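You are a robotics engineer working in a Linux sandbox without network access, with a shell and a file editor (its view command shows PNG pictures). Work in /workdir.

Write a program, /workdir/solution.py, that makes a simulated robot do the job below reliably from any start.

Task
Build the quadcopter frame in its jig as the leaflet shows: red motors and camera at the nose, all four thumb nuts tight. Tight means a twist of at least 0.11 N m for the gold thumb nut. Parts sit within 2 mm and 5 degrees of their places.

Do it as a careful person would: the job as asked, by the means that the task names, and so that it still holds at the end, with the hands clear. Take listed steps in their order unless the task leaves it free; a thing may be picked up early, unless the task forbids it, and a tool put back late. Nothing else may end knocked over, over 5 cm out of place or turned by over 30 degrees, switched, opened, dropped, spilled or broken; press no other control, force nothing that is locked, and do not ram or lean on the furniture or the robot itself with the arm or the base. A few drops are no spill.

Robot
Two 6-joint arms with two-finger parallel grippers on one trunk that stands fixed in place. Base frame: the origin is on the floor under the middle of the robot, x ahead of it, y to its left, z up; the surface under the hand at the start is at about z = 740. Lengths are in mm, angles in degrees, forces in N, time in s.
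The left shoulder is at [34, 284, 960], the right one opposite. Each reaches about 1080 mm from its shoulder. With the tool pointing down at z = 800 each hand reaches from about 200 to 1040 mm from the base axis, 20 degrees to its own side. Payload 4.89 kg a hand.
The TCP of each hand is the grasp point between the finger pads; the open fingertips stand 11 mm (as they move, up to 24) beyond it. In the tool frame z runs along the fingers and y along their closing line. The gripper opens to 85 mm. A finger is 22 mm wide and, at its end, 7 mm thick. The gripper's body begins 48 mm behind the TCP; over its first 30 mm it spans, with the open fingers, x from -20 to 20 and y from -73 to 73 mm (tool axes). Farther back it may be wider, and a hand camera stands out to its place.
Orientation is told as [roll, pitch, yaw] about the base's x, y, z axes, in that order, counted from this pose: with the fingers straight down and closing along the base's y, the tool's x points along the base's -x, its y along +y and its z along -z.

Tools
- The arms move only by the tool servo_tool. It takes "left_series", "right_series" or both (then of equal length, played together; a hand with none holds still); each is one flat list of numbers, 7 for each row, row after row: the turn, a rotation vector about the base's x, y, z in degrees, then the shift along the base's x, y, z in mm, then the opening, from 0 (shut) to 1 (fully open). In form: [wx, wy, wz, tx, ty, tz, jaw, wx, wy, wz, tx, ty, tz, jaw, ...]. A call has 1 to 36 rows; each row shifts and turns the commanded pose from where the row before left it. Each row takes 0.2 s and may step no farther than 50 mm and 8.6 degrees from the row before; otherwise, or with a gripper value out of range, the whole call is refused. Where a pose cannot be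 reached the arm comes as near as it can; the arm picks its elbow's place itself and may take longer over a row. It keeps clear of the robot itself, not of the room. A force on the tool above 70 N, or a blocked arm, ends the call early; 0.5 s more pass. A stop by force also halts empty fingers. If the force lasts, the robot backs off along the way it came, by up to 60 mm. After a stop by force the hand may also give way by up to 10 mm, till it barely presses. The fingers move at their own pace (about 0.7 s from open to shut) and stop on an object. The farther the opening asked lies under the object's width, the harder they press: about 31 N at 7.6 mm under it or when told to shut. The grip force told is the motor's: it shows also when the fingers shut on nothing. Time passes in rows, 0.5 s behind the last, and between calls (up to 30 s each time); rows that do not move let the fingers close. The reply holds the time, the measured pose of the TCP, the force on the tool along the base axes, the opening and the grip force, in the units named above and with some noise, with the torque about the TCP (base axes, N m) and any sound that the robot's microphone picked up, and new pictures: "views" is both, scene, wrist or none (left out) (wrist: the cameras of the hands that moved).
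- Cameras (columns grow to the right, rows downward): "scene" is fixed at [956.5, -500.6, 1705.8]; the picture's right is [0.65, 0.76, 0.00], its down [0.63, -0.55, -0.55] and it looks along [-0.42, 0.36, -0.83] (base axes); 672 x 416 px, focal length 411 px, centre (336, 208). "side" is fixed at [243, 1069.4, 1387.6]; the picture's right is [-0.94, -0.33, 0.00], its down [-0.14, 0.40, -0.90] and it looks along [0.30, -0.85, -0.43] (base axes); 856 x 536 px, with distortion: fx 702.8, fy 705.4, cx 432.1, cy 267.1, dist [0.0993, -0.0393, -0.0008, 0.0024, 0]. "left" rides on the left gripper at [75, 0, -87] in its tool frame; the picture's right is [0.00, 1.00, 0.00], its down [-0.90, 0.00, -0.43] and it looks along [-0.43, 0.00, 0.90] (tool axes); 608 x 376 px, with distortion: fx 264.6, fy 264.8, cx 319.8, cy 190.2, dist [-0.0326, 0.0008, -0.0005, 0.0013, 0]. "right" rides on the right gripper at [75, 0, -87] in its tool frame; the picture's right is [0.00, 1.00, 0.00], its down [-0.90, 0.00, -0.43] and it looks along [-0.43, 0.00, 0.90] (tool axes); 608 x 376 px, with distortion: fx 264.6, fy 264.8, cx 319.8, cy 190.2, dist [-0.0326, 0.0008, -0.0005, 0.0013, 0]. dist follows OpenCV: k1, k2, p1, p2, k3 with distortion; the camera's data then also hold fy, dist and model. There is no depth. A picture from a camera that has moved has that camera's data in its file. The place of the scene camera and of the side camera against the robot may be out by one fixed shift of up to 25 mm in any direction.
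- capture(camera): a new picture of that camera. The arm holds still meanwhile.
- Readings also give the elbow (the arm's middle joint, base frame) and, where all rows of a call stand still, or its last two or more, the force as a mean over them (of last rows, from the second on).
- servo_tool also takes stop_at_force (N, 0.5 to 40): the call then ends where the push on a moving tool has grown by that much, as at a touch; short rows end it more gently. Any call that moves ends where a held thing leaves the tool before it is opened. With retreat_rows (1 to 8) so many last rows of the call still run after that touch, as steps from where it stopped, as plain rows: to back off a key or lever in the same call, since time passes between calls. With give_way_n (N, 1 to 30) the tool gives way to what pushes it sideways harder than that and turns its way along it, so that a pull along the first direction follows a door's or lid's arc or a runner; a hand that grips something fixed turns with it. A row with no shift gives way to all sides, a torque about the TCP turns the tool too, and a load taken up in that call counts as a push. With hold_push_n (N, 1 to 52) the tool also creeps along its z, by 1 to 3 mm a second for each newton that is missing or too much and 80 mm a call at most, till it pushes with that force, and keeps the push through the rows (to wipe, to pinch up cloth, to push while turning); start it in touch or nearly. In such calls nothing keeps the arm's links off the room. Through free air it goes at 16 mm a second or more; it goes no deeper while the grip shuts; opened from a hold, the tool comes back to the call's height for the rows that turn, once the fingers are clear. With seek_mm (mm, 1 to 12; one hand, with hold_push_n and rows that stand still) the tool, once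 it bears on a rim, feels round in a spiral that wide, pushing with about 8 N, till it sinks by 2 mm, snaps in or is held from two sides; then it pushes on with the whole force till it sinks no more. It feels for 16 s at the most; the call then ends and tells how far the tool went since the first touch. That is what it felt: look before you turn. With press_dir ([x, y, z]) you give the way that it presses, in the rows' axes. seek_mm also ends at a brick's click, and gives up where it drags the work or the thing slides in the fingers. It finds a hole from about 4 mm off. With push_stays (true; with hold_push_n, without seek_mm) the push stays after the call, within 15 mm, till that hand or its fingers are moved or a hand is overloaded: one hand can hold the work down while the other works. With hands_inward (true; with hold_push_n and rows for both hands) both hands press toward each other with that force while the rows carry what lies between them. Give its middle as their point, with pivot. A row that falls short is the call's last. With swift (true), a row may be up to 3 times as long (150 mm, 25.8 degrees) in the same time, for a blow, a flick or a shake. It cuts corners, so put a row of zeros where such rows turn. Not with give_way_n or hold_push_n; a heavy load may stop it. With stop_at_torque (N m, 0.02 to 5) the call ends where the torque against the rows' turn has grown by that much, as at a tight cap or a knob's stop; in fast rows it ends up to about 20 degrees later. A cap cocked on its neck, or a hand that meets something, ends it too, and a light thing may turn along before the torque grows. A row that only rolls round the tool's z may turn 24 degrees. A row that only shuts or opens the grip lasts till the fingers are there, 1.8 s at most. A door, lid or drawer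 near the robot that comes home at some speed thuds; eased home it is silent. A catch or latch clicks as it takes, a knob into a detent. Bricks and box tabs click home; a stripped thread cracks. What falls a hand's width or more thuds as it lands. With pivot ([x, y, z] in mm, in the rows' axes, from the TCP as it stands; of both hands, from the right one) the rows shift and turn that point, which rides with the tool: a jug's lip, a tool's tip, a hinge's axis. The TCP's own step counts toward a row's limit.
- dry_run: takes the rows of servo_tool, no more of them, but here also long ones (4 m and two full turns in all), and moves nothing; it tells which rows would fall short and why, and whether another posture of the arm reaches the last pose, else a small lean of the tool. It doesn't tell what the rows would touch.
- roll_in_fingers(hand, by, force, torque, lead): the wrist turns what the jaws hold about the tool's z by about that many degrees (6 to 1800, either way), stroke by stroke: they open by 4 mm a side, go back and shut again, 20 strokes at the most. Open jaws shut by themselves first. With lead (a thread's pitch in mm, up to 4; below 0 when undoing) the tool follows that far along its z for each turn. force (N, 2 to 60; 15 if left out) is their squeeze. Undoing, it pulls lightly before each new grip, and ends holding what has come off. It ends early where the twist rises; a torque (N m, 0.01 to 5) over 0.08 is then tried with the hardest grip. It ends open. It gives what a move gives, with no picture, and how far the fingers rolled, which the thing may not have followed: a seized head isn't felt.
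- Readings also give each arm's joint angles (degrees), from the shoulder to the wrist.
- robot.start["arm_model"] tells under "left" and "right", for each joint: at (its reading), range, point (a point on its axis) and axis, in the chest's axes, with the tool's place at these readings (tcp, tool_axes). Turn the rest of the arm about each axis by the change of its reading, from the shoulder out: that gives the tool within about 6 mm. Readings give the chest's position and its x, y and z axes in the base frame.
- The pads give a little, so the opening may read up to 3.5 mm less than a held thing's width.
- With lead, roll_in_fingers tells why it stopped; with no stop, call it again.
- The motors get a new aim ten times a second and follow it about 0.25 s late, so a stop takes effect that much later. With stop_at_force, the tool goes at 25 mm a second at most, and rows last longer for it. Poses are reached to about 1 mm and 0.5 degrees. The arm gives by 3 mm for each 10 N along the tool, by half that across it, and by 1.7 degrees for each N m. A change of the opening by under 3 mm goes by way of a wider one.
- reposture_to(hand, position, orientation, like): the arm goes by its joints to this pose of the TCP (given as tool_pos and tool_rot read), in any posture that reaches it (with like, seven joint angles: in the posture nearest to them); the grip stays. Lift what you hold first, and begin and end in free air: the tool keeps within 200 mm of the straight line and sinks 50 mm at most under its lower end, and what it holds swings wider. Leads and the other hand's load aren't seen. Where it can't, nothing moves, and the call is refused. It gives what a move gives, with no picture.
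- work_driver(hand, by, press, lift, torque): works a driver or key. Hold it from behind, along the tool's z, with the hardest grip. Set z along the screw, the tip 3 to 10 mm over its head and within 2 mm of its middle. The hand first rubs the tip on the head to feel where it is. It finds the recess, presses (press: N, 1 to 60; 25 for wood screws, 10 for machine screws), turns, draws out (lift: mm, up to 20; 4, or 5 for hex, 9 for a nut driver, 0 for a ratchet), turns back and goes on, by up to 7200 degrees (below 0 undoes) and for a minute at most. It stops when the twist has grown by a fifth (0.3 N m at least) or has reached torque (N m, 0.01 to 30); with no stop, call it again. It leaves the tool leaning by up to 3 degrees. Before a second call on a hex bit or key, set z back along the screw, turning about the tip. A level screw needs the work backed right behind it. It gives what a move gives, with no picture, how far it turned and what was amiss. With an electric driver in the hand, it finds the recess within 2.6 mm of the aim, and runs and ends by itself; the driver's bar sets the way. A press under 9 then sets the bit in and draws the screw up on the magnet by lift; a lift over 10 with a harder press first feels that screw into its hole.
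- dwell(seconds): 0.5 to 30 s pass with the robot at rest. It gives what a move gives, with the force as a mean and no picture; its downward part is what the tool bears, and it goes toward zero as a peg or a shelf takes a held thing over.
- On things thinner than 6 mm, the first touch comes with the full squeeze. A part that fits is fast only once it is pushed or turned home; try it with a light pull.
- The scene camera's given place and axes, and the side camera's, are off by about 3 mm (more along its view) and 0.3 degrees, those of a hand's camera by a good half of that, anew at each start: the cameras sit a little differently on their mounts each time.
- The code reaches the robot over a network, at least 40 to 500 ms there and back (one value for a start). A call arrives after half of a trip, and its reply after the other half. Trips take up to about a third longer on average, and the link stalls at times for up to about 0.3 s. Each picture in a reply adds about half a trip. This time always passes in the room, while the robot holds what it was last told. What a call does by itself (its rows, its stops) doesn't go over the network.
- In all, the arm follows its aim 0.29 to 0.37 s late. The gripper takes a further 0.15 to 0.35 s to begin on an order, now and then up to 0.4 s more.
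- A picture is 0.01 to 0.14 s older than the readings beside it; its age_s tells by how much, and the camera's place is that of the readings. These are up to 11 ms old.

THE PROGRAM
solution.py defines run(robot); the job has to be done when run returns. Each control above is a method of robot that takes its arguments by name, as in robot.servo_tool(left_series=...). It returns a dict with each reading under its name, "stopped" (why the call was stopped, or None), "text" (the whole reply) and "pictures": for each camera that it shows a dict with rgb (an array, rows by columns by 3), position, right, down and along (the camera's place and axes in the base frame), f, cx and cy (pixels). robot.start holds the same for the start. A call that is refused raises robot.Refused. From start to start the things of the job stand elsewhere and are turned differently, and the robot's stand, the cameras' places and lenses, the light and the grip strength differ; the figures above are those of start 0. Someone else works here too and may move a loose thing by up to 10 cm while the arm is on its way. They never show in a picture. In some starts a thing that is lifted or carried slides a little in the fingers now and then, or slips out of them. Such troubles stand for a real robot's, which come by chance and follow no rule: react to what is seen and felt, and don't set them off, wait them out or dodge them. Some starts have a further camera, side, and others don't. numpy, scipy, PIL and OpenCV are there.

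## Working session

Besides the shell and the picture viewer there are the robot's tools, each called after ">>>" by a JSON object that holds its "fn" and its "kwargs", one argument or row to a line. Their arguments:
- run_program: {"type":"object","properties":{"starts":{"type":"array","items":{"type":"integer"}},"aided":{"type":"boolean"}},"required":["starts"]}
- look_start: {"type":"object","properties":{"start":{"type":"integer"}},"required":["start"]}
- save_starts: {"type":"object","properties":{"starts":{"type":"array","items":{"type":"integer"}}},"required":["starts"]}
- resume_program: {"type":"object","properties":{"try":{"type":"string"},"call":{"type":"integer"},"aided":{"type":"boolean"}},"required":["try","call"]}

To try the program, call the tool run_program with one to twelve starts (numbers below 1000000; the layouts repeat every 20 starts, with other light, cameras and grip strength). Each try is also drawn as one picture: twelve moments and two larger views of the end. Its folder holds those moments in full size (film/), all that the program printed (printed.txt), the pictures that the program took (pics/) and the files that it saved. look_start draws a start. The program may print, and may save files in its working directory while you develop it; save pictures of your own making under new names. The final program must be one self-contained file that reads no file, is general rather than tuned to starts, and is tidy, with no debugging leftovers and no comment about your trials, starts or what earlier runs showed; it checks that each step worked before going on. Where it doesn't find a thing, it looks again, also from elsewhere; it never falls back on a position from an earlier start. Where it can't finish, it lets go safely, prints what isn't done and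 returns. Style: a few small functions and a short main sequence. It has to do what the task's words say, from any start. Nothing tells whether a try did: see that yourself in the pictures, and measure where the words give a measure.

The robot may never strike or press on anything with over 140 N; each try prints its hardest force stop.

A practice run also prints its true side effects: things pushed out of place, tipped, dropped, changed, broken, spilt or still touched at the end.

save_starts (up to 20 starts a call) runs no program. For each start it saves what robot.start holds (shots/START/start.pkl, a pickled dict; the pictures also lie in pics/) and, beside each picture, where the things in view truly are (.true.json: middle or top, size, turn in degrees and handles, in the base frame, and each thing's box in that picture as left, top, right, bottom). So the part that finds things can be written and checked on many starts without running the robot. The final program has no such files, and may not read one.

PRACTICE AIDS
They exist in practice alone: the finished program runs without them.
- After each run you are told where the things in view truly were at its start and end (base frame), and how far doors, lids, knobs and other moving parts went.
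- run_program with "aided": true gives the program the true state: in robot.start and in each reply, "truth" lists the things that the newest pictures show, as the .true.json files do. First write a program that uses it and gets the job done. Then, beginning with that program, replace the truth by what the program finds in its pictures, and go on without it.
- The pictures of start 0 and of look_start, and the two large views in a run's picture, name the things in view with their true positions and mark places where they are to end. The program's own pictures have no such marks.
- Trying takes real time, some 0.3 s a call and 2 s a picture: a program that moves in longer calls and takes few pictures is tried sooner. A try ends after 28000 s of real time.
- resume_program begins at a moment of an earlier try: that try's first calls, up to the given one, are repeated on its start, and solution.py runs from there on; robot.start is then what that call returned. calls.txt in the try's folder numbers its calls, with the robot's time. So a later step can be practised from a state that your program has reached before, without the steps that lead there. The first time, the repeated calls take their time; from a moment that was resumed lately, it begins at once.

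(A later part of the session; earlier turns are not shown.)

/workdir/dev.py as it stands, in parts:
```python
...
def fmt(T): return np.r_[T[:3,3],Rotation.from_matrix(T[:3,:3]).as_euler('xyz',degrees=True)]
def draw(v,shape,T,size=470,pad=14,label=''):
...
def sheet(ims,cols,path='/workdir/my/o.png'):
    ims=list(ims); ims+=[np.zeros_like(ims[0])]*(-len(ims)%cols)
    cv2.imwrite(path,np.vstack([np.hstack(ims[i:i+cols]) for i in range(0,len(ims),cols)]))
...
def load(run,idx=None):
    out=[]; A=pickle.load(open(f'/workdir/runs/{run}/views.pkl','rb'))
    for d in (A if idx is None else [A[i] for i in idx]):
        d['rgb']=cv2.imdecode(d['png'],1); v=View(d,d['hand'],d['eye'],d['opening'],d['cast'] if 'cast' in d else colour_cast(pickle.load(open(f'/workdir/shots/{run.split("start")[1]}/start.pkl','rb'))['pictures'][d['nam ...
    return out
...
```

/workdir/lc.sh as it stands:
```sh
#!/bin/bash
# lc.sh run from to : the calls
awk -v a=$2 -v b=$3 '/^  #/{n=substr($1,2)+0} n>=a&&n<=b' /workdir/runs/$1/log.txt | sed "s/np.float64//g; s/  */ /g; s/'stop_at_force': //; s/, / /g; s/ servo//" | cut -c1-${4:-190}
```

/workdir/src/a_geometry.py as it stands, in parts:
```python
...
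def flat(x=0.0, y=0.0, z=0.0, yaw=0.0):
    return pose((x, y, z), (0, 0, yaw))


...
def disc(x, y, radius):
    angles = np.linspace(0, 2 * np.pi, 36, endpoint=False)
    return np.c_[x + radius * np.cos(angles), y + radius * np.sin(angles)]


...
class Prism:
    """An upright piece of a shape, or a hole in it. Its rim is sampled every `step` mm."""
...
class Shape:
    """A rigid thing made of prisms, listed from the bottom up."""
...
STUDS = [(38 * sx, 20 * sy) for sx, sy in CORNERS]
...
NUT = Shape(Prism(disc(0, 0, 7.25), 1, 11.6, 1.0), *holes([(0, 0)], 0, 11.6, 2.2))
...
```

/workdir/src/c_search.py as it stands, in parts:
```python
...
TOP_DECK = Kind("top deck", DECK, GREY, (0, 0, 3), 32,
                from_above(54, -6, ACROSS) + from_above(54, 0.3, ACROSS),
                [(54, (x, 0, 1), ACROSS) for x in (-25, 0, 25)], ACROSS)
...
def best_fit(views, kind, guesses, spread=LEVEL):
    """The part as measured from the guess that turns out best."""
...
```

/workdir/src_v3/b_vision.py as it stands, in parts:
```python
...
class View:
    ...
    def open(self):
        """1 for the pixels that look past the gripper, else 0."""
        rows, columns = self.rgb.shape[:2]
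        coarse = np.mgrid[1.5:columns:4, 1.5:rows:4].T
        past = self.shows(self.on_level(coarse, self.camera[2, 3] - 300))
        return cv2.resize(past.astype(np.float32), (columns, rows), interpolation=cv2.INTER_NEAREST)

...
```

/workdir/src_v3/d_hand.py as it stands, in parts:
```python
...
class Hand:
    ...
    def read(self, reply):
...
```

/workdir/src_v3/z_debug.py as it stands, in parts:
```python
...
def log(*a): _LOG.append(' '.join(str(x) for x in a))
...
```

>>> {"fn": "run_program", "kwargs": {
  "starts": [40,41,42,43,44,45,46,47,48,49,50,51]
}}

```text
start 40: the program ran to its end; ended at 2411 s after 594 calls; force stops 0; side effects: none; picture: runs/023_start40/film.png
truly, at the start (base frame, mm): red motor arm middle [569.0, 144.0, 760.0], turned -2.0 degrees; red motor arm middle [532.0, -301.0, 760.0], turned 0.0 degrees; blue motor arm middle [613.0, -240.0, 760.0], turned 7.0 degrees; blue motor arm middle [507.0, 217.0, 760.0], turned -3.0 degrees; flight stack plate middle [612.0, 338.0, 751.0], turned 62.0 degrees; green camera mount middle [800.0, 232.0, 753.0], turned -68.0 degrees; orange tail mount middle [589.0, -558.0, 753.0], turned -50.0 degrees; top deck middle [489.0, -404.0, 756.0], turned -128.0 degrees; gold thumb nut middle [833.0, 316.0, 746.0], turned -117.0 degrees; gold thumb nut middle [652.0, 217.0, 746.0], turned -56.0 degrees; gold thumb nut middle [666.0, -454.0, 746.0], turned 130.0 degrees; gold thumb nut middle [657.0, -547.0, 746.0], turned 167.0 degrees; plate rest middle [489.0, -404.0, 747.0], turned -128.0 degrees; bottom plate middle [578.0, -60.0, 783.0], turned -90.0 degrees; leaflet middle [918.0, -128.0, 873.0], turned -102.0 degrees
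truly, at the end (base frame, mm): red motor arm middle [500.0, 8.0, 783.0], turned 131.0 degrees; red motor arm middle [500.0, -127.0, 783.0], turned -130.0 degrees; blue motor arm middle [655.0, -128.0, 783.0], turned -50.0 degrees; blue motor arm middle [656.0, 7.0, 783.0], turned 51.0 degrees; flight stack plate middle [578.0, -60.0, 780.0], turned 89.0 degrees; green camera mount middle [530.0, -59.0, 784.0], turned -91.0 degrees; orange tail mount middle [628.0, -60.0, 784.0], turned -91.0 degrees; top deck middle [579.0, -59.0, 799.0], turned -91.0 degrees; gold thumb nut middle [616.0, -40.0, 806.0], turned 179.0 degrees; gold thumb nut middle [541.0, -39.0, 806.0], turned -100.0 degrees; gold thumb nut middle [616.0, -80.0, 806.0], turned 144.0 degrees; gold thumb nut middle [540.0, -79.0, 806.0], turned -172.0 degrees; plate rest middle [489.0, -404.0, 747.0], turned -128.0 degrees
Trying again: the right hand was stopped: stopped in row 11 (right hand): the held thing left the tool; the commanded pose is now the measured one.
Trying again: the blue motor arm is not where it was seen.
Trying again: the left hand touched something.
The frame is built and its four thumb nuts are tight.

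start 41: the program ran to its end; ended at 2278 s after 645 calls; force stops 0; side effects: none; picture: runs/023_start41/film.png
truly, at the start (base frame, mm): red motor arm middle [676.0, 121.0, 760.0], turned -8.0 degrees; red motor arm middle [743.0, -360.0, 760.0], turned -2.0 degrees; blue motor arm middle [698.0, -259.0, 760.0], turned -7.0 degrees; blue motor arm middle [582.0, 306.0, 760.0], turned -79.0 degrees; flight stack plate middle [695.0, 406.0, 751.0], turned -96.0 degrees; green camera mount middle [665.0, 191.0, 753.0], turned -166.0 degrees; orange tail mount middle [547.0, -513.0, 753.0], turned -65.0 degrees; top deck middle [711.0, -433.0, 756.0], turned -92.0 degrees; gold thumb nut middle [834.0, 342.0, 746.0], turned 114.0 degrees; gold thumb nut middle [733.0, 256.0, 746.0], turned -127.0 degrees; gold thumb nut middle [906.0, -218.0, 746.0], turned 126.0 degrees; gold thumb nut middle [854.0, -327.0, 746.0], turned 134.0 degrees; plate rest middle [711.0, -433.0, 747.0], turned -92.0 degrees; bottom plate middle [678.0, -60.0, 783.0], turned -90.0 degrees
truly, at the end (base frame, mm): red motor arm middle [600.0, 7.0, 783.0], turned 130.0 degrees; red motor arm middle [600.0, -127.0, 783.0], turned -130.0 degrees; blue motor arm middle [755.0, -128.0, 783.0], turned -50.0 degrees; blue motor arm middle [755.0, 7.0, 783.0], turned 50.0 degrees; flight stack plate middle [678.0, -60.0, 780.0], turned -90.0 degrees; green camera mount middle [629.0, -60.0, 784.0], turned -91.0 degrees; orange tail mount middle [728.0, -61.0, 784.0], turned -90.0 degrees; top deck middle [678.0, -60.0, 799.0], turned -91.0 degrees; gold thumb nut middle [640.0, -40.0, 806.0], turned 69.0 degrees; gold thumb nut middle [716.0, -41.0, 806.0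], turned 176.0 degrees; gold thumb nut middle [716.0, -81.0, 806.0], turned 123.0 degrees; gold thumb nut middle [640.0, -80.0, 806.0], turned 127.0 degrees; plate rest middle [711.0, -433.0, 747.0], turned -92.0 degrees
Trying again: the red motor arm did not slide down to its seat.
Trying again: the right hand was stopped: stopped in row 8 (right hand): the held thing left the tool; the commanded pose is now the measured one.
The frame is built and its four thumb nuts are tight.

start 42: the program ran to its end; ended at 1816 s after 570 calls; force stops 0; side effects: none; picture: runs/023_start42/film.png
truly, at the start (base frame, mm): red motor arm middle [500.0, 466.0, 760.0], turned 117.0 degrees; red motor arm middle [551.0, -215.0, 760.0], turned 172.0 degrees; blue motor arm middle [540.0, -137.0, 760.0], turned 176.0 degrees; blue motor arm middle [554.0, 306.0, 760.0], turned 93.0 degrees; flight stack plate middle [797.0, 474.0, 751.0], turned 176.0 degrees; green camera mount middle [817.0, 311.0, 753.0], turned -62.0 degrees; orange tail mount middle [716.0, -170.0, 753.0], turned 58.0 degrees; top deck middle [592.0, -298.0, 756.0], turned -105.0 degrees; gold thumb nut middle [618.0, 363.0, 746.0], turned 157.0 degrees; gold thumb nut middle [701.0, 387.0, 746.0], turned 140.0 degrees; gold thumb nut middle [740.0, -247.0, 746.0], turned 174.0 degrees; gold thumb nut middle [622.0, -400.0, 746.0], turned 125.0 degrees; bottom plate middle [628.0, 40.0, 783.0], turned -90.0 degrees; leaflet middle [916.0, 0.0, 873.0], turned -97.0 degrees; plate rest middle [592.0, -298.0, 747.0], turned -105.0 degrees
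truly, at the end (base frame, mm): red motor arm middle [550.0, 108.0, 783.0], turned 131.0 degrees; red motor arm middle [550.0, -27.0, 783.0], turned -131.0 degrees; blue motor arm middle [705.0, -28.0, 783.0], turned -51.0 degrees; blue motor arm middle [706.0, 107.0, 783.0], turned 50.0 degrees; flight stack plate middle [628.0, 40.0, 780.0], turned 90.0 degrees; green camera mount middle [579.0, 41.0, 784.0], turned -91.0 degrees; orange tail mount middle [678.0, 40.0, 784.0], turned -91.0 degrees; top deck middle [628.0, 41.0, 799.0], turned -91.0 degrees; gold thumb nut middle [590.0, 60.0, 806.0], turned 100.0 degrees; gold thumb nut middle [666.0, 60.0, 806.0], turned 74.0 degrees; gold thumb nut middle [666.0, 20.0, 806.0], turned -179.0 degrees; gold thumb nut middle [590.0, 20.0, 806.0], turned 153.0 degrees; plate rest middle [592.0, -298.0, 747.0], turned -105.0 degrees
Trying again: the blue motor arm did not slide down to its seat.
The frame is built and its four thumb nuts are tight.

start 43: the program ran to its end; ended at 1977 s after 543 calls; force stops 0; side effects: none; picture: runs/023_start43/film.png
truly, at the start (base frame, mm): red motor arm middle [684.0, 237.0, 760.0], turned -22.0 degrees; red motor arm middle [920.0, -120.0, 760.0], turned -89.0 degrees; blue motor arm middle [773.0, -209.0, 760.0], turned 160.0 degrees; blue motor arm middle [964.0, 403.0, 760.0], turned 107.0 degrees; flight stack plate middle [691.0, 437.0, 751.0], turned -79.0 degrees; green camera mount middle [971.0, 231.0, 753.0], turned 152.0 degrees; orange tail mount middle [717.0, -342.0, 753.0], turned 128.0 degrees; top deck middle [627.0, -243.0, 756.0], turned -118.0 degrees; gold thumb nut middle [814.0, 209.0, 746.0], turned 51.0 degrees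; gold thumb nut middle [912.0, 212.0, 746.0], turned -10.0 degrees; gold thumb nut middle [842.0, -420.0, 746.0], turned -13.0 degrees; gold thumb nut middle [909.0, -280.0, 746.0], turned 135.0 degrees; plate rest middle [627.0, -243.0, 747.0], turned -118.0 degrees; bottom plate middle [728.0, -10.0, 783.0], turned -90.0 degrees
truly, at the end (base frame, mm): red motor arm middle [650.0, 58.0, 783.0], turned 130.0 degrees; red motor arm middle [650.0, -77.0, 783.0], turned -130.0 degrees; blue motor arm middle [806.0, -78.0, 783.0], turned -50.0 degrees; blue motor arm middle [806.0, 56.0, 783.0], turned 50.0 degrees; flight stack plate middle [728.0, -10.0, 780.0], turned -91.0 degrees; green camera mount middle [680.0, -9.0, 784.0], turned -92.0 degrees; orange tail mount middle [778.0, -11.0, 784.0], turned -91.0 degrees; top deck middle [728.0, -10.0, 799.0], turned -91.0 degrees; gold thumb nut middle [766.0, 9.0, 806.0], turned 0.0 degrees; gold thumb nut middle [690.0, 11.0, 806.0], turned -59.0 degrees; gold thumb nut middle [765.0, -31.0, 806.0], turned -2.0 degrees; gold thumb nut middle [689.0, -29.0, 806.0], turned 127.0 degrees
The frame is built and its four thumb nuts are tight.

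start 44: the program ran to its end; ended at 1932 s after 524 calls; force stops 0; side effects: none; picture: runs/023_start44/film.png
truly, at the start (base frame, mm): red motor arm middle [677.0, 97.0, 760.0], turned -171.0 degrees; red motor arm middle [635.0, -594.0, 760.0], turned 149.0 degrees; blue motor arm middle [682.0, -356.0, 760.0], turned 128.0 degrees; blue motor arm middle [709.0, 175.0, 760.0], turned 2.0 degrees; flight stack plate middle [663.0, 278.0, 751.0], turned -144.0 degrees; green camera mount middle [975.0, 240.0, 753.0], turned 97.0 degrees; orange tail mount middle [845.0, -410.0, 753.0], turned -10.0 degrees; top deck middle [645.0, -483.0, 756.0], turned -91.0 degrees; gold thumb nut middle [775.0, 348.0, 746.0], turned 125.0 degrees; gold thumb nut middle [826.0, 103.0, 746.0], turned 104.0 degrees; gold thumb nut middle [770.0, -394.0, 746.0], turned -83.0 degrees; gold thumb nut middle [994.0, -486.0, 746.0], turned 174.0 degrees; bottom plate middle [728.0, -110.0, 783.0], turned -90.0 degrees; plate rest middle [645.0, -483.0, 747.0], turned -91.0 degrees
truly, at the end (base frame, mm): red motor arm middle [650.0, -43.0, 783.0], turned 131.0 degrees; red motor arm middle [650.0, -177.0, 783.0], turned -130.0 degrees; blue motor arm middle [806.0, -178.0, 783.0], turned -49.0 degrees; blue motor arm middle [806.0, -43.0, 783.0], turned 51.0 degrees; flight stack plate middle [728.0, -110.0, 780.0], turned -91.0 degrees; green camera mount middle [680.0, -109.0, 784.0], turned -91.0 degrees; orange tail mount middle [778.0, -111.0, 784.0], turned -91.0 degrees; top deck middle [728.0, -110.0, 799.0], turned -91.0 degrees; gold thumb nut middle [767.0, -91.0, 806.0], turned 62.0 degrees; gold thumb nut middle [691.0, -89.0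, 806.0], turned 69.0 degrees; gold thumb nut middle [766.0, -131.0, 806.0], turned -76.0 degrees; gold thumb nut middle [690.0, -129.0, 806.0], turned 178.0 degrees; plate rest middle [645.0, -483.0, 747.0], turned -91.0 degrees
Trying again: the thumb nut was not gripped as meant.
The frame is built and its four thumb nuts are tight.

start 45: the program ran to its end; ended at 1719 s after 503 calls; force stops 0; side effects: none; picture: runs/023_start45/film.png
truly, at the start (base frame, mm): red motor arm middle [587.0, 230.0, 760.0], turned 8.0 degrees; red motor arm middle [787.0, -245.0, 760.0], turned -89.0 degrees; blue motor arm middle [613.0, -251.0, 760.0], turned 35.0 degrees; blue motor arm middle [804.0, 212.0, 760.0], turned 34.0 degrees; flight stack plate middle [630.0, 348.0, 751.0], turned 117.0 degrees; green camera mount middle [956.0, 278.0, 753.0], turned 100.0 degrees; orange tail mount middle [732.0, -378.0, 753.0], turned -79.0 degrees; top deck middle [579.0, -402.0, 756.0], turned -87.0 degrees; gold thumb nut middle [783.0, 456.0, 746.0], turned -166.0 degrees; gold thumb nut middle [884.0, 318.0, 746.0], turned -106.0 degrees; gold thumb nut middle [845.0, -426.0, 746.0], turned -169.0 degrees; gold thumb nut middle [868.0, -361.0, 746.0], turned 125.0 degrees; bottom plate middle [678.0, -10.0, 783.0], turned -90.0 degrees; plate rest middle [579.0, -402.0, 747.0], turned -87.0 degrees
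truly, at the end (base frame, mm): red motor arm middle [600.0, 57.0, 783.0], turned 130.0 degrees; red motor arm middle [600.0, -78.0, 783.0], turned -130.0 degrees; blue motor arm middle [755.0, -78.0, 783.0], turned -50.0 degrees; blue motor arm middle [755.0, 57.0, 783.0], turned 51.0 degrees; flight stack plate middle [678.0, -10.0, 780.0], turned 90.0 degrees; green camera mount middle [630.0, -10.0, 784.0], turned -90.0 degrees; orange tail mount middle [728.0, -10.0, 784.0], turned -90.0 degrees; top deck middle [678.0, -10.0, 799.0], turned -90.0 degrees; gold thumb nut middle [716.0, 10.0, 806.0], turned 129.0 degrees; gold thumb nut middle [640.0, 9.0, 806.0], turned -160.0 degrees; gold thumb nut middle [716.0, -30.0, 806.0], turned -161.0 degrees; gold thumb nut middle [640.0, -31.0, 806.0], turned 127.0 degrees; plate rest middle [579.0, -402.0, 747.0], turned -87.0 degrees
The frame is built and its four thumb nuts are tight.

start 46: the program ran to its end; ended at 1928 s after 528 calls; force stops 0; side effects: none; picture: runs/023_start46/film.png
truly, at the start (base frame, mm): red motor arm middle [655.0, 133.0, 760.0], turned 5.0 degrees; red motor arm middle [505.0, -343.0, 760.0], turned -31.0 degrees; blue motor arm middle [746.0, -318.0, 760.0], turned -94.0 degrees; blue motor arm middle [456.0, 132.0, 760.0], turned -94.0 degrees; flight stack plate middle [655.0, 227.0, 751.0], turned -144.0 degrees; green camera mount middle [676.0, 49.0, 753.0], turned 43.0 degrees; orange tail mount middle [622.0, -288.0, 753.0], turned -110.0 degrees; top deck middle [467.0, -473.0, 756.0], turned -97.0 degrees; gold thumb nut middle [657.0, 316.0, 746.0], turned -8.0 degrees; gold thumb nut middle [733.0, 287.0, 746.0], turned 112.0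 degrees; gold thumb nut middle [563.0, -499.0, 746.0], turned 140.0 degrees; gold thumb nut middle [641.0, -579.0, 746.0], turned 138.0 degrees; bottom plate middle [578.0, -110.0, 783.0], turned -90.0 degrees; plate rest middle [467.0, -473.0, 747.0], turned -97.0 degrees
truly, at the end (base frame, mm): red motor arm middle [501.0, -42.0, 783.0], turned 130.0 degrees; red motor arm middle [500.0, -176.0, 783.0], turned -130.0 degrees; blue motor arm middle [655.0, -179.0, 783.0], turned -50.0 degrees; blue motor arm middle [657.0, -44.0, 783.0], turned 50.0 degrees; flight stack plate middle [578.0, -110.0, 780.0], turned -91.0 degrees; green camera mount middle [529.0, -109.0, 784.0], turned -92.0 degrees; orange tail mount middle [628.0, -111.0, 784.0], turned -91.0 degrees; top deck middle [578.0, -110.0, 799.0], turned -92.0 degrees; gold thumb nut middle [540.0, -89.0, 806.0], turned -56.0 degrees; gold thumb nut middle [616.0, -91.0, 806.0], turned 53.0 degrees; gold thumb nut middle [615.0, -131.0, 806.0], turned 166.0 degrees; gold thumb nut middle [539.0, -129.0, 806.0], turned 160.0 degrees; plate rest middle [467.0, -473.0, 747.0], turned -97.0 degrees
The frame is built and its four thumb nuts are tight.

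start 47: the program ran to its end; ended at 2134 s after 670 calls; force stops 0; side effects: none; picture: runs/023_start47/film.png
truly, at the start (base frame, mm): red motor arm middle [570.0, 53.0, 760.0], turned -4.0 degrees; red motor arm middle [558.0, -421.0, 760.0], turned -9.0 degrees; blue motor arm middle [581.0, -320.0, 760.0], turned -3.0 degrees; blue motor arm middle [502.0, 153.0, 760.0], turned -18.0 degrees; flight stack plate middle [809.0, 208.0, 751.0], turned 65.0 degrees; green camera mount middle [700.0, 120.0, 753.0], turned 85.0 degrees; orange tail mount middle [753.0, -502.0, 753.0], turned -170.0 degrees; top deck middle [531.0, -538.0, 756.0], turned -104.0 degrees; gold thumb nut middle [611.0, 273.0, 746.0], turned 103.0 degrees; gold thumb nut middle [616.0, 113.0, 746.0], turned 168.0 degrees; gold thumb nut middle [747.0, -374.0, 746.0], turned -124.0 degrees; gold thumb nut middle [628.0, -526.0, 746.0], turned -92.0 degrees; bottom plate middle [578.0, -160.0, 783.0], turned -90.0 degrees; plate rest middle [531.0, -538.0, 747.0], turned -104.0 degrees; leaflet middle [908.0, -82.0, 873.0], turned -92.0 degrees
truly, at the end (base frame, mm): red motor arm middle [501.0, -92.0, 783.0], turned 130.0 degrees; red motor arm middle [500.0, -227.0, 783.0], turned -130.0 degrees; blue motor arm middle [656.0, -227.0, 783.0], turned -50.0 degrees; blue motor arm middle [656.0, -93.0, 783.0], turned 50.0 degrees; flight stack plate middle [578.0, -160.0, 780.0], turned 90.0 degrees; green camera mount middle [530.0, -160.0, 784.0], turned -90.0 degrees; orange tail mount middle [628.0, -160.0, 784.0], turned -90.0 degrees; top deck middle [578.0, -160.0, 799.0], turned -90.0 degrees; gold thumb nut middle [616.0, -140.0, 806.0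], turned 41.0 degrees; gold thumb nut middle [540.0, -140.0, 806.0], turned -56.0 degrees; gold thumb nut middle [616.0, -180.0, 806.0], turned -129.0 degrees; gold thumb nut middle [540.0, -180.0, 806.0], turned -88.0 degrees; plate rest middle [531.0, -538.0, 747.0], turned -104.0 degrees
Trying again: the right hand was stopped: stopped in row 11 (right hand): the held thing left the tool; the commanded pose is now the measured one.
Trying again: the thumb nut is not where it was seen.
Trying again: the left hand was stopped: stopped in row 12 (left hand): the held thing left the tool; the commanded pose is now the measured one.
solution.py:1359: UserWarning: Gimbal lock detected. Setting third angle to zero since it is not possible to uniquely determine all angles.
  pick(bench, hand, part, grip)
The frame is built and its four thumb nuts are tight.

start 48: the program ran to its end; ended at 1843 s after 538 calls; force stops 0; side effects: none; picture: runs/023_start48/film.png
truly, at the start (base frame, mm): red motor arm middle [709.0, 93.0, 760.0], turned -162.0 degrees; red motor arm middle [652.0, -392.0, 760.0], turned 10.0 degrees; blue motor arm middle [687.0, -304.0, 760.0], turned -15.0 degrees; blue motor arm middle [641.0, 198.0, 760.0], turned -21.0 degrees; flight stack plate middle [625.0, 308.0, 751.0], turned 105.0 degrees; green camera mount middle [739.0, 308.0, 753.0], turned 162.0 degrees; orange tail mount middle [1030.0, -378.0, 753.0], turned -64.0 degrees; top deck middle [758.0, -496.0, 756.0], turned -109.0 degrees; gold thumb nut middle [774.0, 225.0, 746.0], turned 36.0 degrees; gold thumb nut middle [892.0, 115.0, 746.0], turned -106.0 degrees; gold thumb nut middle [970.0, -392.0, 746.0], turned 7.0 degrees; gold thumb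 nut middle [796.0, -423.0, 746.0], turned 79.0 degrees; bottom plate middle [728.0, -110.0, 783.0], turned -90.0 degrees; plate rest middle [758.0, -496.0, 747.0], turned -109.0 degrees
truly, at the end (base frame, mm): red motor arm middle [651.0, -42.0, 783.0], turned 130.0 degrees; red motor arm middle [649.0, -177.0, 783.0], turned -130.0 degrees; blue motor arm middle [805.0, -178.0, 783.0], turned -50.0 degrees; blue motor arm middle [806.0, -43.0, 783.0], turned 51.0 degrees; flight stack plate middle [728.0, -110.0, 780.0], turned 89.0 degrees; green camera mount middle [679.0, -108.0, 784.0], turned -92.0 degrees; orange tail mount middle [778.0, -112.0, 784.0], turned -92.0 degrees; top deck middle [728.0, -110.0, 799.0], turned -92.0 degrees; gold thumb nut middle [690.0, -89.0, 806.0], turned -15.0 degrees; gold thumb nut middle [766.0, -91.0, 806.0], turned -156.0 degrees; gold thumb nut middle [689.0, -129.0, 806.0], turned -53.0 degrees; gold thumb nut middle [765.0, -131.0, 806.0], turned 85.0 degrees
Trying again: the blue motor arm is not where it was seen.
The frame is built and its four thumb nuts are tight.

start 49: the program ran to its end; ended at 2148 s after 578 calls; force stops 0; side effects: none; picture: runs/023_start49/film.png
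truly, at the start (base frame, mm): red motor arm middle [660.0, 40.0, 760.0], turned -12.0 degrees; red motor arm middle [736.0, -437.0, 760.0], turned 2.0 degrees; blue motor arm middle [751.0, -361.0, 760.0], turned 12.0 degrees; blue motor arm middle [780.0, 111.0, 760.0], turned 99.0 degrees; flight stack plate middle [839.0, 288.0, 751.0], turned -24.0 degrees; green camera mount middle [707.0, 272.0, 753.0], turned -52.0 degrees; orange tail mount middle [967.0, -546.0, 753.0], turned -36.0 degrees; top deck middle [715.0, -527.0, 756.0], turned -58.0 degrees; gold thumb nut middle [838.0, 198.0, 746.0], turned -12.0 degrees; gold thumb nut middle [857.0, 111.0, 746.0], turned -162.0 degrees; gold thumb nut middle [944.0, -357.0, 746.0], turned 118.0 degrees; gold thumb nut middle [864.0, -528.0, 746.0], turned -74.0 degrees; plate rest middle [715.0, -527.0, 747.0], turned -58.0 degrees; bottom plate middle [728.0, -160.0, 783.0], turned -90.0 degrees
truly, at the end (base frame, mm): red motor arm middle [650.0, -93.0, 783.0], turned 131.0 degrees; red motor arm middle [649.0, -226.0, 783.0], turned -131.0 degrees; blue motor arm middle [805.0, -228.0, 783.0], turned -50.0 degrees; blue motor arm middle [807.0, -94.0, 783.0], turned 49.0 degrees; flight stack plate middle [727.0, -160.0, 780.0], turned -91.0 degrees; green camera mount middle [679.0, -159.0, 784.0], turned -91.0 degrees; orange tail mount middle [778.0, -161.0, 784.0], turned -91.0 degrees; top deck middle [728.0, -160.0, 799.0], turned -92.0 degrees; gold thumb nut middle [766.0, -141.0, 806.0], turned -69.0 degrees; gold thumb nut middle [690.0, -139.0, 806.0], turned 166.0 degrees; gold thumb nut middle [689.0, -179.0, 806.0], turned 176.0 degrees; gold thumb nut middle [765.0, -181.0, 806.0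], turned -62.0 degrees; plate rest middle [715.0, -527.0, 747.0], turned -58.0 degrees
Trying again: the left hand was stopped: stopped in row 11 (left hand): the held thing left the tool; the commanded pose is now the measured one.
The frame is built and its four thumb nuts are tight.

start 50: the program ran to its end; ended at 2157 s after 525 calls; force stops 0; side effects: none; picture: runs/023_start50/film.png
truly, at the start (base frame, mm): red motor arm middle [425.0, 68.0, 760.0], turned -1.0 degrees; red motor arm middle [703.0, -271.0, 760.0], turned -82.0 degrees; blue motor arm middle [533.0, -374.0, 760.0], turned -14.0 degrees; blue motor arm middle [428.0, 201.0, 760.0], turned 94.0 degrees; flight stack plate middle [645.0, 210.0, 751.0], turned 7.0 degrees; green camera mount middle [565.0, 26.0, 753.0], turned 114.0 degrees; orange tail mount middle [739.0, -411.0, 753.0], turned -46.0 degrees; top deck middle [555.0, -470.0, 756.0], turned -119.0 degrees; gold thumb nut middle [496.0, 266.0, 746.0], turned 141.0 degrees; gold thumb nut middle [725.0, 147.0, 746.0], turned -15.0 degrees; gold thumb nut middle [604.0, -569.0, 746.0], turned 68.0 degrees; gold thumb nut middle [672.0, -591.0, 746.0], turned 111.0 degrees; bottom plate middle [528.0, -160.0, 783.0], turned -90.0 degrees; leaflet middle [880.0, -137.0, 873.0], turned -101.0 degrees; plate rest middle [555.0, -470.0, 747.0], turned -119.0 degrees
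truly, at the end (base frame, mm): red motor arm middle [450.0, -227.0, 783.0], turned -129.0 degrees; red motor arm middle [450.0, -92.0, 783.0], turned 130.0 degrees; blue motor arm middle [606.0, -227.0, 783.0], turned -49.0 degrees; blue motor arm middle [606.0, -93.0, 783.0], turned 50.0 degrees; flight stack plate middle [528.0, -160.0, 780.0], turned 89.0 degrees; green camera mount middle [479.0, -159.0, 784.0], turned -91.0 degrees; orange tail mount middle [578.0, -160.0, 784.0], turned -91.0 degrees; top deck middle [528.0, -160.0, 799.0], turned -91.0 degrees; gold thumb nut middle [566.0, -141.0, 806.0], turned 71.0 degrees; gold thumb nut middle [490.0, -139.0, 806.0], turned -61.0 degrees; gold thumb nut middle [489.0, -179.0, 806.0], turned 86.0 degrees; gold thumb nut middle [565.0, -181.0, 806.0], turned 137.0 degrees; plate rest middle [555.0, -470.0, 747.0], turned -119.0 degrees; bottom plate middle [528.0, -160.0, 783.0], turned -91.0 degrees
The frame is built and its four thumb nuts are tight.

start 51: the program ran to its end; ended at 1992 s after 504 calls; force stops 0; side effects: none; picture: runs/023_start51/film.png
truly, at the start (base frame, mm): red motor arm middle [588.0, 180.0, 760.0], turned -148.0 degrees; red motor arm middle [652.0, -295.0, 760.0], turned -5.0 degrees; blue motor arm middle [640.0, -209.0, 760.0], turned 1.0 degrees; blue motor arm middle [606.0, 286.0, 760.0], turned 6.0 degrees; flight stack plate middle [585.0, 385.0, 751.0], turned -143.0 degrees; green camera mount middle [744.0, 360.0, 753.0], turned -128.0 degrees; orange tail mount middle [826.0, -206.0, 753.0], turned -117.0 degrees; top deck middle [715.0, -398.0, 756.0], turned -73.0 degrees; gold thumb nut middle [859.0, 440.0, 746.0],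 turned 89.0 degrees; gold thumb nut middle [817.0, 165.0, 746.0], turned 100.0 degrees; gold thumb nut middle [766.0, -312.0, 746.0], turned -68.0 degrees; gold thumb nut middle [639.0, -489.0, 746.0], turned 132.0 degrees; plate rest middle [715.0, -398.0, 747.0], turned -73.0 degrees; bottom plate middle [678.0, -10.0, 783.0], turned -90.0 degrees
truly, at the end (base frame, mm): red motor arm middle [600.0, 58.0, 783.0], turned 131.0 degrees; red motor arm middle [599.0, -76.0, 783.0], turned -130.0 degrees; blue motor arm middle [755.0, -79.0, 783.0], turned -50.0 degrees; blue motor arm middle [757.0, 56.0, 783.0], turned 50.0 degrees; flight stack plate middle [678.0, -10.0, 780.0], turned -92.0 degrees; green camera mount middle [630.0, -8.0, 784.0], turned -92.0 degrees; orange tail mount middle [728.0, -12.0, 784.0], turned -92.0 degrees; top deck middle [678.0, -10.0, 799.0], turned -92.0 degrees; gold thumb nut middle [641.0, 11.0, 806.0], turned 28.0 degrees; gold thumb nut middle [717.0, 9.0, 806.0], turned 55.0 degrees; gold thumb nut middle [715.0, -31.0, 806.0], turned -104.0 degrees; gold thumb nut middle [639.0, -29.0, 806.0], turned 154.0 degrees
Trying again: the thumb nut is not where it was seen.
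The frame is built and its four thumb nuts are tight.
```

```bash
cd /workdir; python3 sm.py 023 | cut -c1-400; grep -h END runs/023*/log.txt | sed 's/  */ /g'
```

```text
== 023_start40 594 2410.4 
   v33 T:slipped out [v38 s0.9 z-0 r-0,-0] 
   v44 T:the blue motor arm is not where it was seen [v49 s0.93 z0 r-0,-0] 
   v58 T:the left hand touched something down0 [v63 s0.88 z0 r0,0]
== 023_start41 645 2278.0 
   v24 T:the red motor arm did not slide down to its seat down0 [v29 s0.91 z-1 r0,-1] 
   v42 T:slipped out [v47 s0.9 z-1 r-1,-1]
== 023_start42 570 1816.0 
   v29 T:the blue motor arm did not slide down to its seat down0 [v34 s0.92 z-1 r0,-1]
== 023_start43 543 1977.1 mount w54 lean15 room14.0 down0 [v51 s0.96 z-0 r0,-0]
== 023_start44 524 1932.0 mount w54 lean15 room86.7 down0 [v51 s0.95 z-0 r0,0] nut w15 lean15 room56.8 
   v71 T:the thumb nut was not gripped as meant [v76 s1.0 z0 r-0,-1]
== 023_start45 503 1719.1 
== 023_start46 528 1927.5 
== 023_start47 670 2133.4 down0 [v41 s0.92 z-0 r-0,-1] 
   v44 T:slipped out [v49 s0.88 z0 r-0,-0] 
   v83 T:the thumb nut is not where it was seen [v88 s1.0 z0 r-0,-0] 
   v95 T:slipped out [v100 s1.0 z12 r179,-1] nut w15 lean14 room51.4 down105 [v106 s0.86 z8 r96,-67] nut w15 lean7 room35.0 down30 [v112 s1.0 z0 r-0,-0]
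== 023_start48 538 1843.4 
   v26 T:the blue motor arm is not where it was seen [v31 s0.92 z-0 r0,-1] mount w54 lean15 room5.4 down0 [v62 s0.91 z-1 r-0,-0]
== 023_start49 578 2147.9 
   v28 T:slipped out [v33 s0.92 z-0 r-0,-0]
== 023_start50 525 2157.3 
== 023_start51 504 1991.5 
   v69 T:the thumb nut is not where it was seen [v74 s0.97 z0 r-0,0]
END [ 0.8 0.4 -1. ] [-0.3 2.5 2. ] [-0.9 1.4 1.6] [0.2 1. 0.8] [-0.7 0.5 1. ]
END [ 0. 0.1 -0.8] [-0.6 1.3 0.9] [-0.7 1.6 1.1] [0. 1.2 0.7] [-0.7 0.7 1.1]
END [ 0.1 0.7 -0.5] [-0.6 1. 1. ] [-0.8 1. 0.6] [ 0.1 0.5 -0.5] [-0. -0.6 -0.3]
END [ 0.1 0.6 -1.5] [-0.7 2.6 1.8] [-1. 1.9 1.3] [-0.1 2.2 1.6] [-0.3 1.9 1.8]
END [ 0.5 0.5 -1.3] [-0.8 3.1 2.5] [-0.8 0.6 -0.5] [0.3 1.6 1.8] [-0.5 0.6 0.1]
END [0.2 0. 0.2] [ 0.4 0.4 -0.4] [-0.6 0.4 0.4] [ 0.3 -0.6 -0.4] [-0.1 -1. -0.6]
END [-0. 0.4 -1.7] [-0.9 2.2 1.9] [-0.1 1.5 1.3] [0.1 2. 1.7] [0.1 2. 2.1]
END [ 0.2 0.2 -0.4] [-0.8 0.3 0.3] [-0.6 0.3 0.1] [ 0. 0.4 -0.1] [-0.6 1.2 0.5]
END [ 0.1 0.1 -1.9] [-0.9 2.7 2. ] [-0.5 2.4 0.9] [0.2 2.5 2.1] [-0.7 2.3 2.4]
END [-0.3 0.2 -1.6] [-0.7 2.8 2.4] [-0.3 0.8 0.5] [-0.3 1.2 1. ] [-0.4 1.6 1.2]
END [ 0. 0.5 -0.8] [-0.8 1.9 1.2] [-0.6 1.1 1.1] [-0.1 1.5 1.4] [-0.7 0.9 1.6]
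END [ 0.4 0.4 -2.1] [-0.5 3.7 2.7] [-0.8 2.3 2.2] [0.3 2.5 2. ] [-0.5 2.3 2.3]
```

```bash
cd /workdir; cat > en.sh <<'E'
for r in $@; do echo "== $r"; awk '/ view /{v=$3; c=$1} /PLACED|ROLL 120/{print c, $0} /NUT TOP/{n++; if(n==4)print "XX"}' runs/$r/log.txt | sed -n '/XX/,$p' | sed 's/[][]/ /g' | awk '/PLACED/{printf "%s %s y%.1f a%.1f; ", $1, substr($3,1,1), $(NF-5), $(NF-1)} /rose/{printf "T%s ", $4} END{print ""}'; done
E
bash en.sh 023_start{40,43,44,45,46,48,49,51}; grep -ih 'crack\|sound' runs/023*/log.txt | cut -c1-60,200-400 | head; ./lc.sh 023_start51 462 490 170
```

```text
== 023_start40
#449 r y-0.6 a0.4; #451 b y-0.4 a0.9; #454 r y-0.8 a0.3; #456 b y-0.6 a0.3; T0.125 #476 b y-1.7 a-1.3; #489 b y-0.6 a-0.1; #492 r y-1.1 a0.7; T0.125 T0.135 T0.12 #567 b y-1.8 a-0.5; #577 b y-0.7 a0.1; #579 r y-0.6 a-0.2; #582 b y-1.0 a0.5; #584 r y-1.2 a1.0; 
== 023_start43
#384 r y-1.1 a-0.0; #386 b y-0.6 a-0.4; #397 b y-0.4 a0.2; #400 r y-0.7 a-0.4; #410 r y0.5 a0.1; #412 b y-1.0 a1.2; #422 b y-0.3 a0.7; T0.15 #439 b y-0.8 a-0.2; #442 r y-0.8 a-0.4; #452 r y-0.8 a0.1; T0.135 T0.115 T0.15 #506 b y-1.6 a0.1; #516 b y-0.5 a0.2; #518 r y-0.6 a0.1; #521 b y-0.8 a-0.3; #531 b y-0.5 a-0.0; #533 r y-0.7 a0.3; 
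== 023_start44
#410 r y-1.3 a0.3; #412 b y-1.5 a0.9; #415 r y-0.6 a-0.1; #417 b y-1.6 a1.4; T0.15 #435 b y-1.7 a0.7; #438 r y-1.8 a0.7; T0.15 T0.15 T0.15 #488 b y-1.7 a1.7; #498 b y-1.3 a1.5; #507 b y-1.2 a1.4; #509 r y-0.6 a0.1; #512 b y-0.9 a0.9; #514 r y-1.6 a1.3; 
== 023_start45
#361 r y-0.2 a1.3; #371 r y-0.1 a0.5; #373 b y-0.3 a0.6; #376 r y-0.5 a0.2; #378 b y-1.3 a-0.1; #388 b y-0.9 a0.0; T0.18 #404 b y-1.1 a-2.2; #414 b y0.2 a-0.3; #417 r y0.9 a-0.2; T0.15 T0.15 T0.18 #466 b y-1.1 a-1.8; #476 b y-0.5 a-0.1; #478 r y0.2 a-0.1; #481 b y0.3 a0.6; #491 b y0.1 a0.6; #493 r y0.7 a-0.0; 
== 023_start46
#362 r y-0.0 a1.1; #373 r y-0.5 a0.3; #375 b y0.2 a0.1; #378 r y0.1 a-0.0; #380 b y0.0 a0.1; T0.125 #400 b y-1.0 a-0.2; #410 b y0.1 a0.8; #420 b y0.3 a0.6; #423 r y-1.4 a0.6; T0.12 T0.135 T0.125 #479 b y-1.3 a0.3; #481 r y-1.0 a-0.2; #491 r y-0.2 a-0.1; #494 b y-0.8 a-0.3; #504 b y-1.2 a-0.7; #516 b y-0.4 a-0.9; #518 r y-1.3 a0.4; 
== 023_start48
#401 r y-1.2 a-0.1; #411 r y-1.0 a-0.1; #413 b y-1.1 a0.7; #416 r y-1.0 a-0.2; #427 r y-0.6 a0.2; #429 b y-1.2 a0.9; T0.15 #446 b y-1.5 a-0.1; #459 b y-0.6 a1.1; #468 b y-1.1 a1.1; #471 r y-1.1 a0.2; T0.18 T0.135 T0.135 #521 b y-0.8 a0.1; #523 r y-0.9 a-0.1; #526 b y-1.2 a0.7; #528 r y-0.8 a-0.0; 
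== 023_start49
#384 r y0.4 a0.7; #394 r y0.3 a0.0; #396 b y1.0 a-0.9; #399 r y-0.6 a-0.1; #401 b y-0.2 a1.1; #411 b y-0.8 a-0.3; #420 b y0.4 a-0.1; T0.125 #439 b y0.0 a-0.9; #449 b y-0.1 a-0.5; #452 r y-0.7 a0.7; T0.125 T0.125 T0.135 #528 b y-0.8 a-0.9; #538 b y-0.2 a0.1; #540 r y-0.6 a-0.1; #543 b y-0.1 a-0.9; #553 b y0.4 a-0.3; #555 r y-0.6 a1.8; #568 r y-0.9 a1.0; 
== 023_start51
#370 r y-1.1 a0.9; #372 b y-1.1 a0.1; #375 r y-0.8 a0.0; #377 b y-1.2 a-0.1; #387 b y-0.6 a0.5; T0.12 #407 b y-1.1 a-0.1; #417 b y-0.7 a0.7; #420 r y-1.4 a1.1; T0.125 T0.115 T0.125 #476 b y-1.2 a1.0; #478 r y-0.8 a0.3; #481 b y-1.1 a0.3; #483 r y-0.9 a1.5; #494 r y-1.3 a0.9; 
 #462 1805.6 r n4 d[-0.05 0.09 -3.34] j26 {6} -> [639.9 -29.3 857.8] [0.1 0.2 112.8] F [-1.0 0.4 0.4] M [0.03 -0.02 -0.03] w 26.4 0.0 
 #463 1807.2 r n4 d[-0.26 0.32 -3.6 ] j26 {6} -> [639.6 -28.1 853.9] [0.1 0.2 112.8] F [0.2 0.4 0.5] M [0.02 0.01 0.0] w 26.4 0.1 
 #464 1809.5 r n8 d[ -0.1 -0.27 -21.01] j26 {5} -> [639.3 -28.4 833.4] [0.1 -0.3 112.8] F [-0.9 0.5 0.7] M [0.01 -0.01 0.01] w 26.4 0.1 
 #465 view 98
SEEN [-0.05 0.25 0. -0. 0. -0. ] 0.98
 #466 1811.6 r n6 d[-0.21 -0.14 -5. ] j26 {4} -> [639.5 -28.2 828.7] [0.0 -0.3 112.8] F [-0.5 0.8 0.8] M [0.0 -0.01 0.02] w 26.4 0.0 
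 #467 1828.7 r roll_ {'hand': 'right' 'by': 660 'torque': 0.07 'lead': 0.7} -> [639.0 -29.1 828.7] [0.0 -0.1 -17.0] F [-0.2 -0.1 -0.1] M [0.01 0.01 0.01] w 22.9 0.1 the t
ROLL 660 0.07 the twist at the wrist rose to the torque asked for
 #468 1853.2 r roll_ {'hand': 'right' 'by': 120 'torque': 0.18 'lead': 0.7} -> [638.9 -29.1 828.7] [0.1 -0.1 -16.8] F [-0.2 -0.6 -0.1] M [0.03 0.01 -0.03] w 22.9 0.1 {'fi
ROLL 120 0.18 
 #469 1880.8 r roll_ {'hand': 'right' 'by': 120 'torque': 0.15 'lead': 0.7} -> [639.6 -29.7 828.8] [0.2 -0.2 -16.5] F [0.2 0.0 -0.3] M [-0.03 0.02 0.03] w 22.9 0.0 it tur
ROLL 120 0.15 it turns too hard or the strokes slip at about 0.13 N m
 #470 1906.5 r roll_ {'hand': 'right' 'by': 120 'torque': 0.135 'lead': 0.7} -> [639.4 -29.6 828.9] [0.3 -0.2 -16.3] F [0.4 -0.3 -0.1] M [0.02 0.0 -0.02] w 22.9 0.0 it tu
ROLL 120 0.135 it turns too hard or the strokes slip at about 0.12 N m
 #471 1918.6 r roll_ {'hand': 'right' 'by': 120 'torque': 0.125 'lead': 0.7} -> [639.5 -29.7 829.0] [0.3 -0.2 -20.1] F [0.5 0.2 -1.2] M [0.0 -0.03 0.0] w 22.9 0.1 the twi
ROLL 120 0.125 the twist at the wrist rose to the torque asked for
 #472 1919.9 r n1 d[0. 0. 0.] j33 -> [639.5 -29.7 829.0] [0.3 -0.2 -20.1] F [0.4 -0.3 -0.3] M [-0.02 0.0 0.04] w 33.0 0.1 
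 #473 1921.6 r n5 d[-0.06 -0.04 12. ] j33 -> [639.1 -29.6 841.0] [0.3 -0.2 -20.1] F [-0.4 0.4 0.1] M [-0.04 -0.01 -0.01] w 33.0 0.2 
 #474 1923.2 r n4 d[-0.23 -0.17 45. ] j33 -> [638.9 -29.5 885.5] [0.3 -0.2 -20.1] F [-1.0 0.1 0.2] M [0.0 0.01 -0.02] w 33.0 0.1 
 #475 1925.9 r n10 d[114.01 -44.8 -42.57] j24 -> [753.4 -74.9 843.2] [-0.1 0.2 -49.6] F [-0.4 0.9 -0.3] M [-0.03 0.0 0.0] w 23.7 0.1 
 #476 view 99
PLACED blue motor arm 1 [ 0.32 -1.21 -0. 0. -0. 0.96] 0.66
 #477 1930.4 r n18 d[-150.56 0.04 0. ] j24 -> [602.2 -74.8 843.3] [-0.2 -0.1 -129.7] F [0.3 -0.1 -0.3] M [0.0 0.0 0.03] w 23.7 0.0 
 #478 view 100
PLACED red motor arm 1 [-0.07 -0.85 -0. 0. 0. 0.26] 0.68
 #479 1937.0 r n29 d[-202.66 -395.33 216.58] j24 -> [398.4 -469.6 1060.2] [-0.1 0.1 0.2] F [-0.2 -0.2 -0.2] M [0.02 0.01 -0.01] w 23.7 0.2 
 #480 1942.6 l n24 d[ 353.37 -415.98 -216.58] j24 -> [752.5 55.1 843.3] [0.0 0.2 49.9] F [0.4 -0.8 0.1] M [-0.02 0.0 0.0] w 23.7 0.1 
 #481 view 101
PLACED blue motor arm 1 [-0.11 -1.09 -0. -0. -0. 0.33] 0.69
 #482 1947.1 l n18 d[-150.56 0.24 0. ] j24 -> [601.3 54.1 843.7] [-0.1 0.2 130.1] F [0.4 -0.1 0.1] M [0.01 -0.01 0.01] w 23.7 0.0 
 #483 view 102
PLACED red motor arm 1 [ 0.4 -0.89 -0. 0. -0. 1.48] 0.74
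 #484 1948.8 l n4 d[ 0. 0. -5.] j24 {6} -> [601.1 54.5 838.3] [-0.1 0.1 130.1] F [-0.8 -1.2 0.1] M [-0.02 -0.01 -0.03] w 23.7 0.0 
 #485 1950.3 l n4 d[ 0.73 -0.1 -4.95] j24 {6} -> [602.2 54.6 833.9] [-0.1 0.2 130.1] F [0.0 0.2 -0.7] M [0.0 0.03 0.01] w 23.7 0.0 
 #486 1951.8 l n4 d[ 0.67 -0.21 -5.19] j24 {6} -> [602.2 53.6 829.2] [0.3 0.0 129.6] F [-0.2 -0.6 -0.8] M [0.0 -0.01 -0.01] w 23.7 0.0 
 #487 1953.3 l n4 d[ 0.27 0.29 -0.35] j24 {6} -> [602.7 54.5 828.3] [0.3 0.0 129.6] F [-0.1 -0.3 -0.3] M [0.03 0.0 0.0] w 23.7 0.1 
 #488 1956.8 l n14 d[ 0.05 -0.11 -39.94] j24 {4} -> [603.1 54.3 788.0] [-0.1 0.1 130.1] F [0.4 1.0 -0.2] M [-0.01 0.01 0.02] w 23.7 0.1 
 #489 1958.2 l n1 d[0. 0. 0.] j7 -> [603.2 54.4 788.1] [-0.3 -0.3 130.3] F [0.4 0.8 2.1] M [0.03 0.02 0.23] w 13.1 11.4 
 #490 1959.5 l n1 d[0. 0. 0.] j23 -> [603.0 54.4 787.7] [-0.1 0.1 130.0] F [-0.6 -0.6 -0.1] M [-0.03 0.04 0.03] w 23.8 0.0 
```

```bash
cd /workdir; cat > t23.py <<'E'
from dev import *
import sys
NUTTED=Shape(*[Prism(disc(x, y, 7.25), 3.5, 14.1, 1.0) for x, y in STUDS])
K=replace(TOP_DECK,shape=NUTTED)
ims=[]
for s in (40,43,44,45,46,48,51):
    V=load(f'023_start{s}',range(-4,0)); txt=open(f'runs/023_start{s}/log.txt').read()
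    import re
    c=[float(x) for x in re.findall(r'CAL \[([^\]]*)',txt)[1].split()]; W=flat(*c[:3],c[5])@flat(z=57.5)
    o=[]
    for vs in [V]+[[v] for v in V]:
        p=best_fit(vs,K,[W]); o.append(f"{fmt(inv(W)@p.where)[[0,1,5]]} {p.support:.2f}")
    print(s,fmt(inv(W)@best_fit(V,TOP_DECK,[W]).where)[[0,1,5]],'|',*o)
    ims.append(draw(V[1],NUTTED,p.where,380))
sheet(ims[:3],3)
E
python3 t23.py
```

```text
40 [ 0.81  0.44 -1.  ] | [ 0.47  0.05 -0.85] 0.94 [ 0.49 -0.01 -0.82] 0.97 [ 0.63 -0.04 -0.75] 0.97 [ 0.44 -0.01 -0.9 ] 0.93 [ 0.31  0.28 -0.93] 0.92
43 [ 0.12  0.56 -1.48] | [-0.24  0.29 -1.17] 0.96 [-0.23  0.4  -1.32] 0.96 [-0.41  0.25 -1.24] 0.96 [-0.    0.19 -1.24] 0.97 [-0.31  0.35 -1.16] 0.94
44 [ 0.46  0.49 -1.3 ] | [ 0.13  0.15 -0.93] 0.93 [-0.08  0.39 -1.2 ] 0.98 [ 0.2  -0.25 -1.21] 0.96 [ 0.37 -0.1  -1.13] 0.94 [ 0.09  0.51 -1.13] 0.97
45 [0.19 0.02 0.24] | [-0.18 -0.31  0.01] 0.95 [-0.02 -0.38  0.06] 0.97 [-0.1  -0.19  0.1 ] 0.94 [-0.16 -0.25  0.03] 0.96 [-0.45 -0.42  0.15] 0.94
46 [-0.03  0.38 -1.66] | [-0.19  0.15 -1.26] 0.95 [-0.02  0.36 -1.42] 0.92 [-0.32  0.18 -1.43] 0.98 [-0.32 -0.13 -1.32] 0.95 [-0.1   0.21 -1.36] 0.97
48 [ 0.1   0.12 -1.94] | [-0.03 -0.04 -1.52] 0.96 [-0.06 -0.1  -1.51] 0.98 [-0.12  0.1  -1.47] 0.97 [-0.08 -0.02 -1.45] 0.96 [ 0.11 -0.08 -1.54] 0.96
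51 [ 0.43  0.4  -2.08] | [ 0.03  0.09 -1.64] 0.96 [ 0.12  0.38 -1.77] 0.97 [-0.02  0.17 -1.72] 0.98 [-0.   -0.09 -1.72] 0.98 [ 0.04 -0.09 -1.72] 0.95
```

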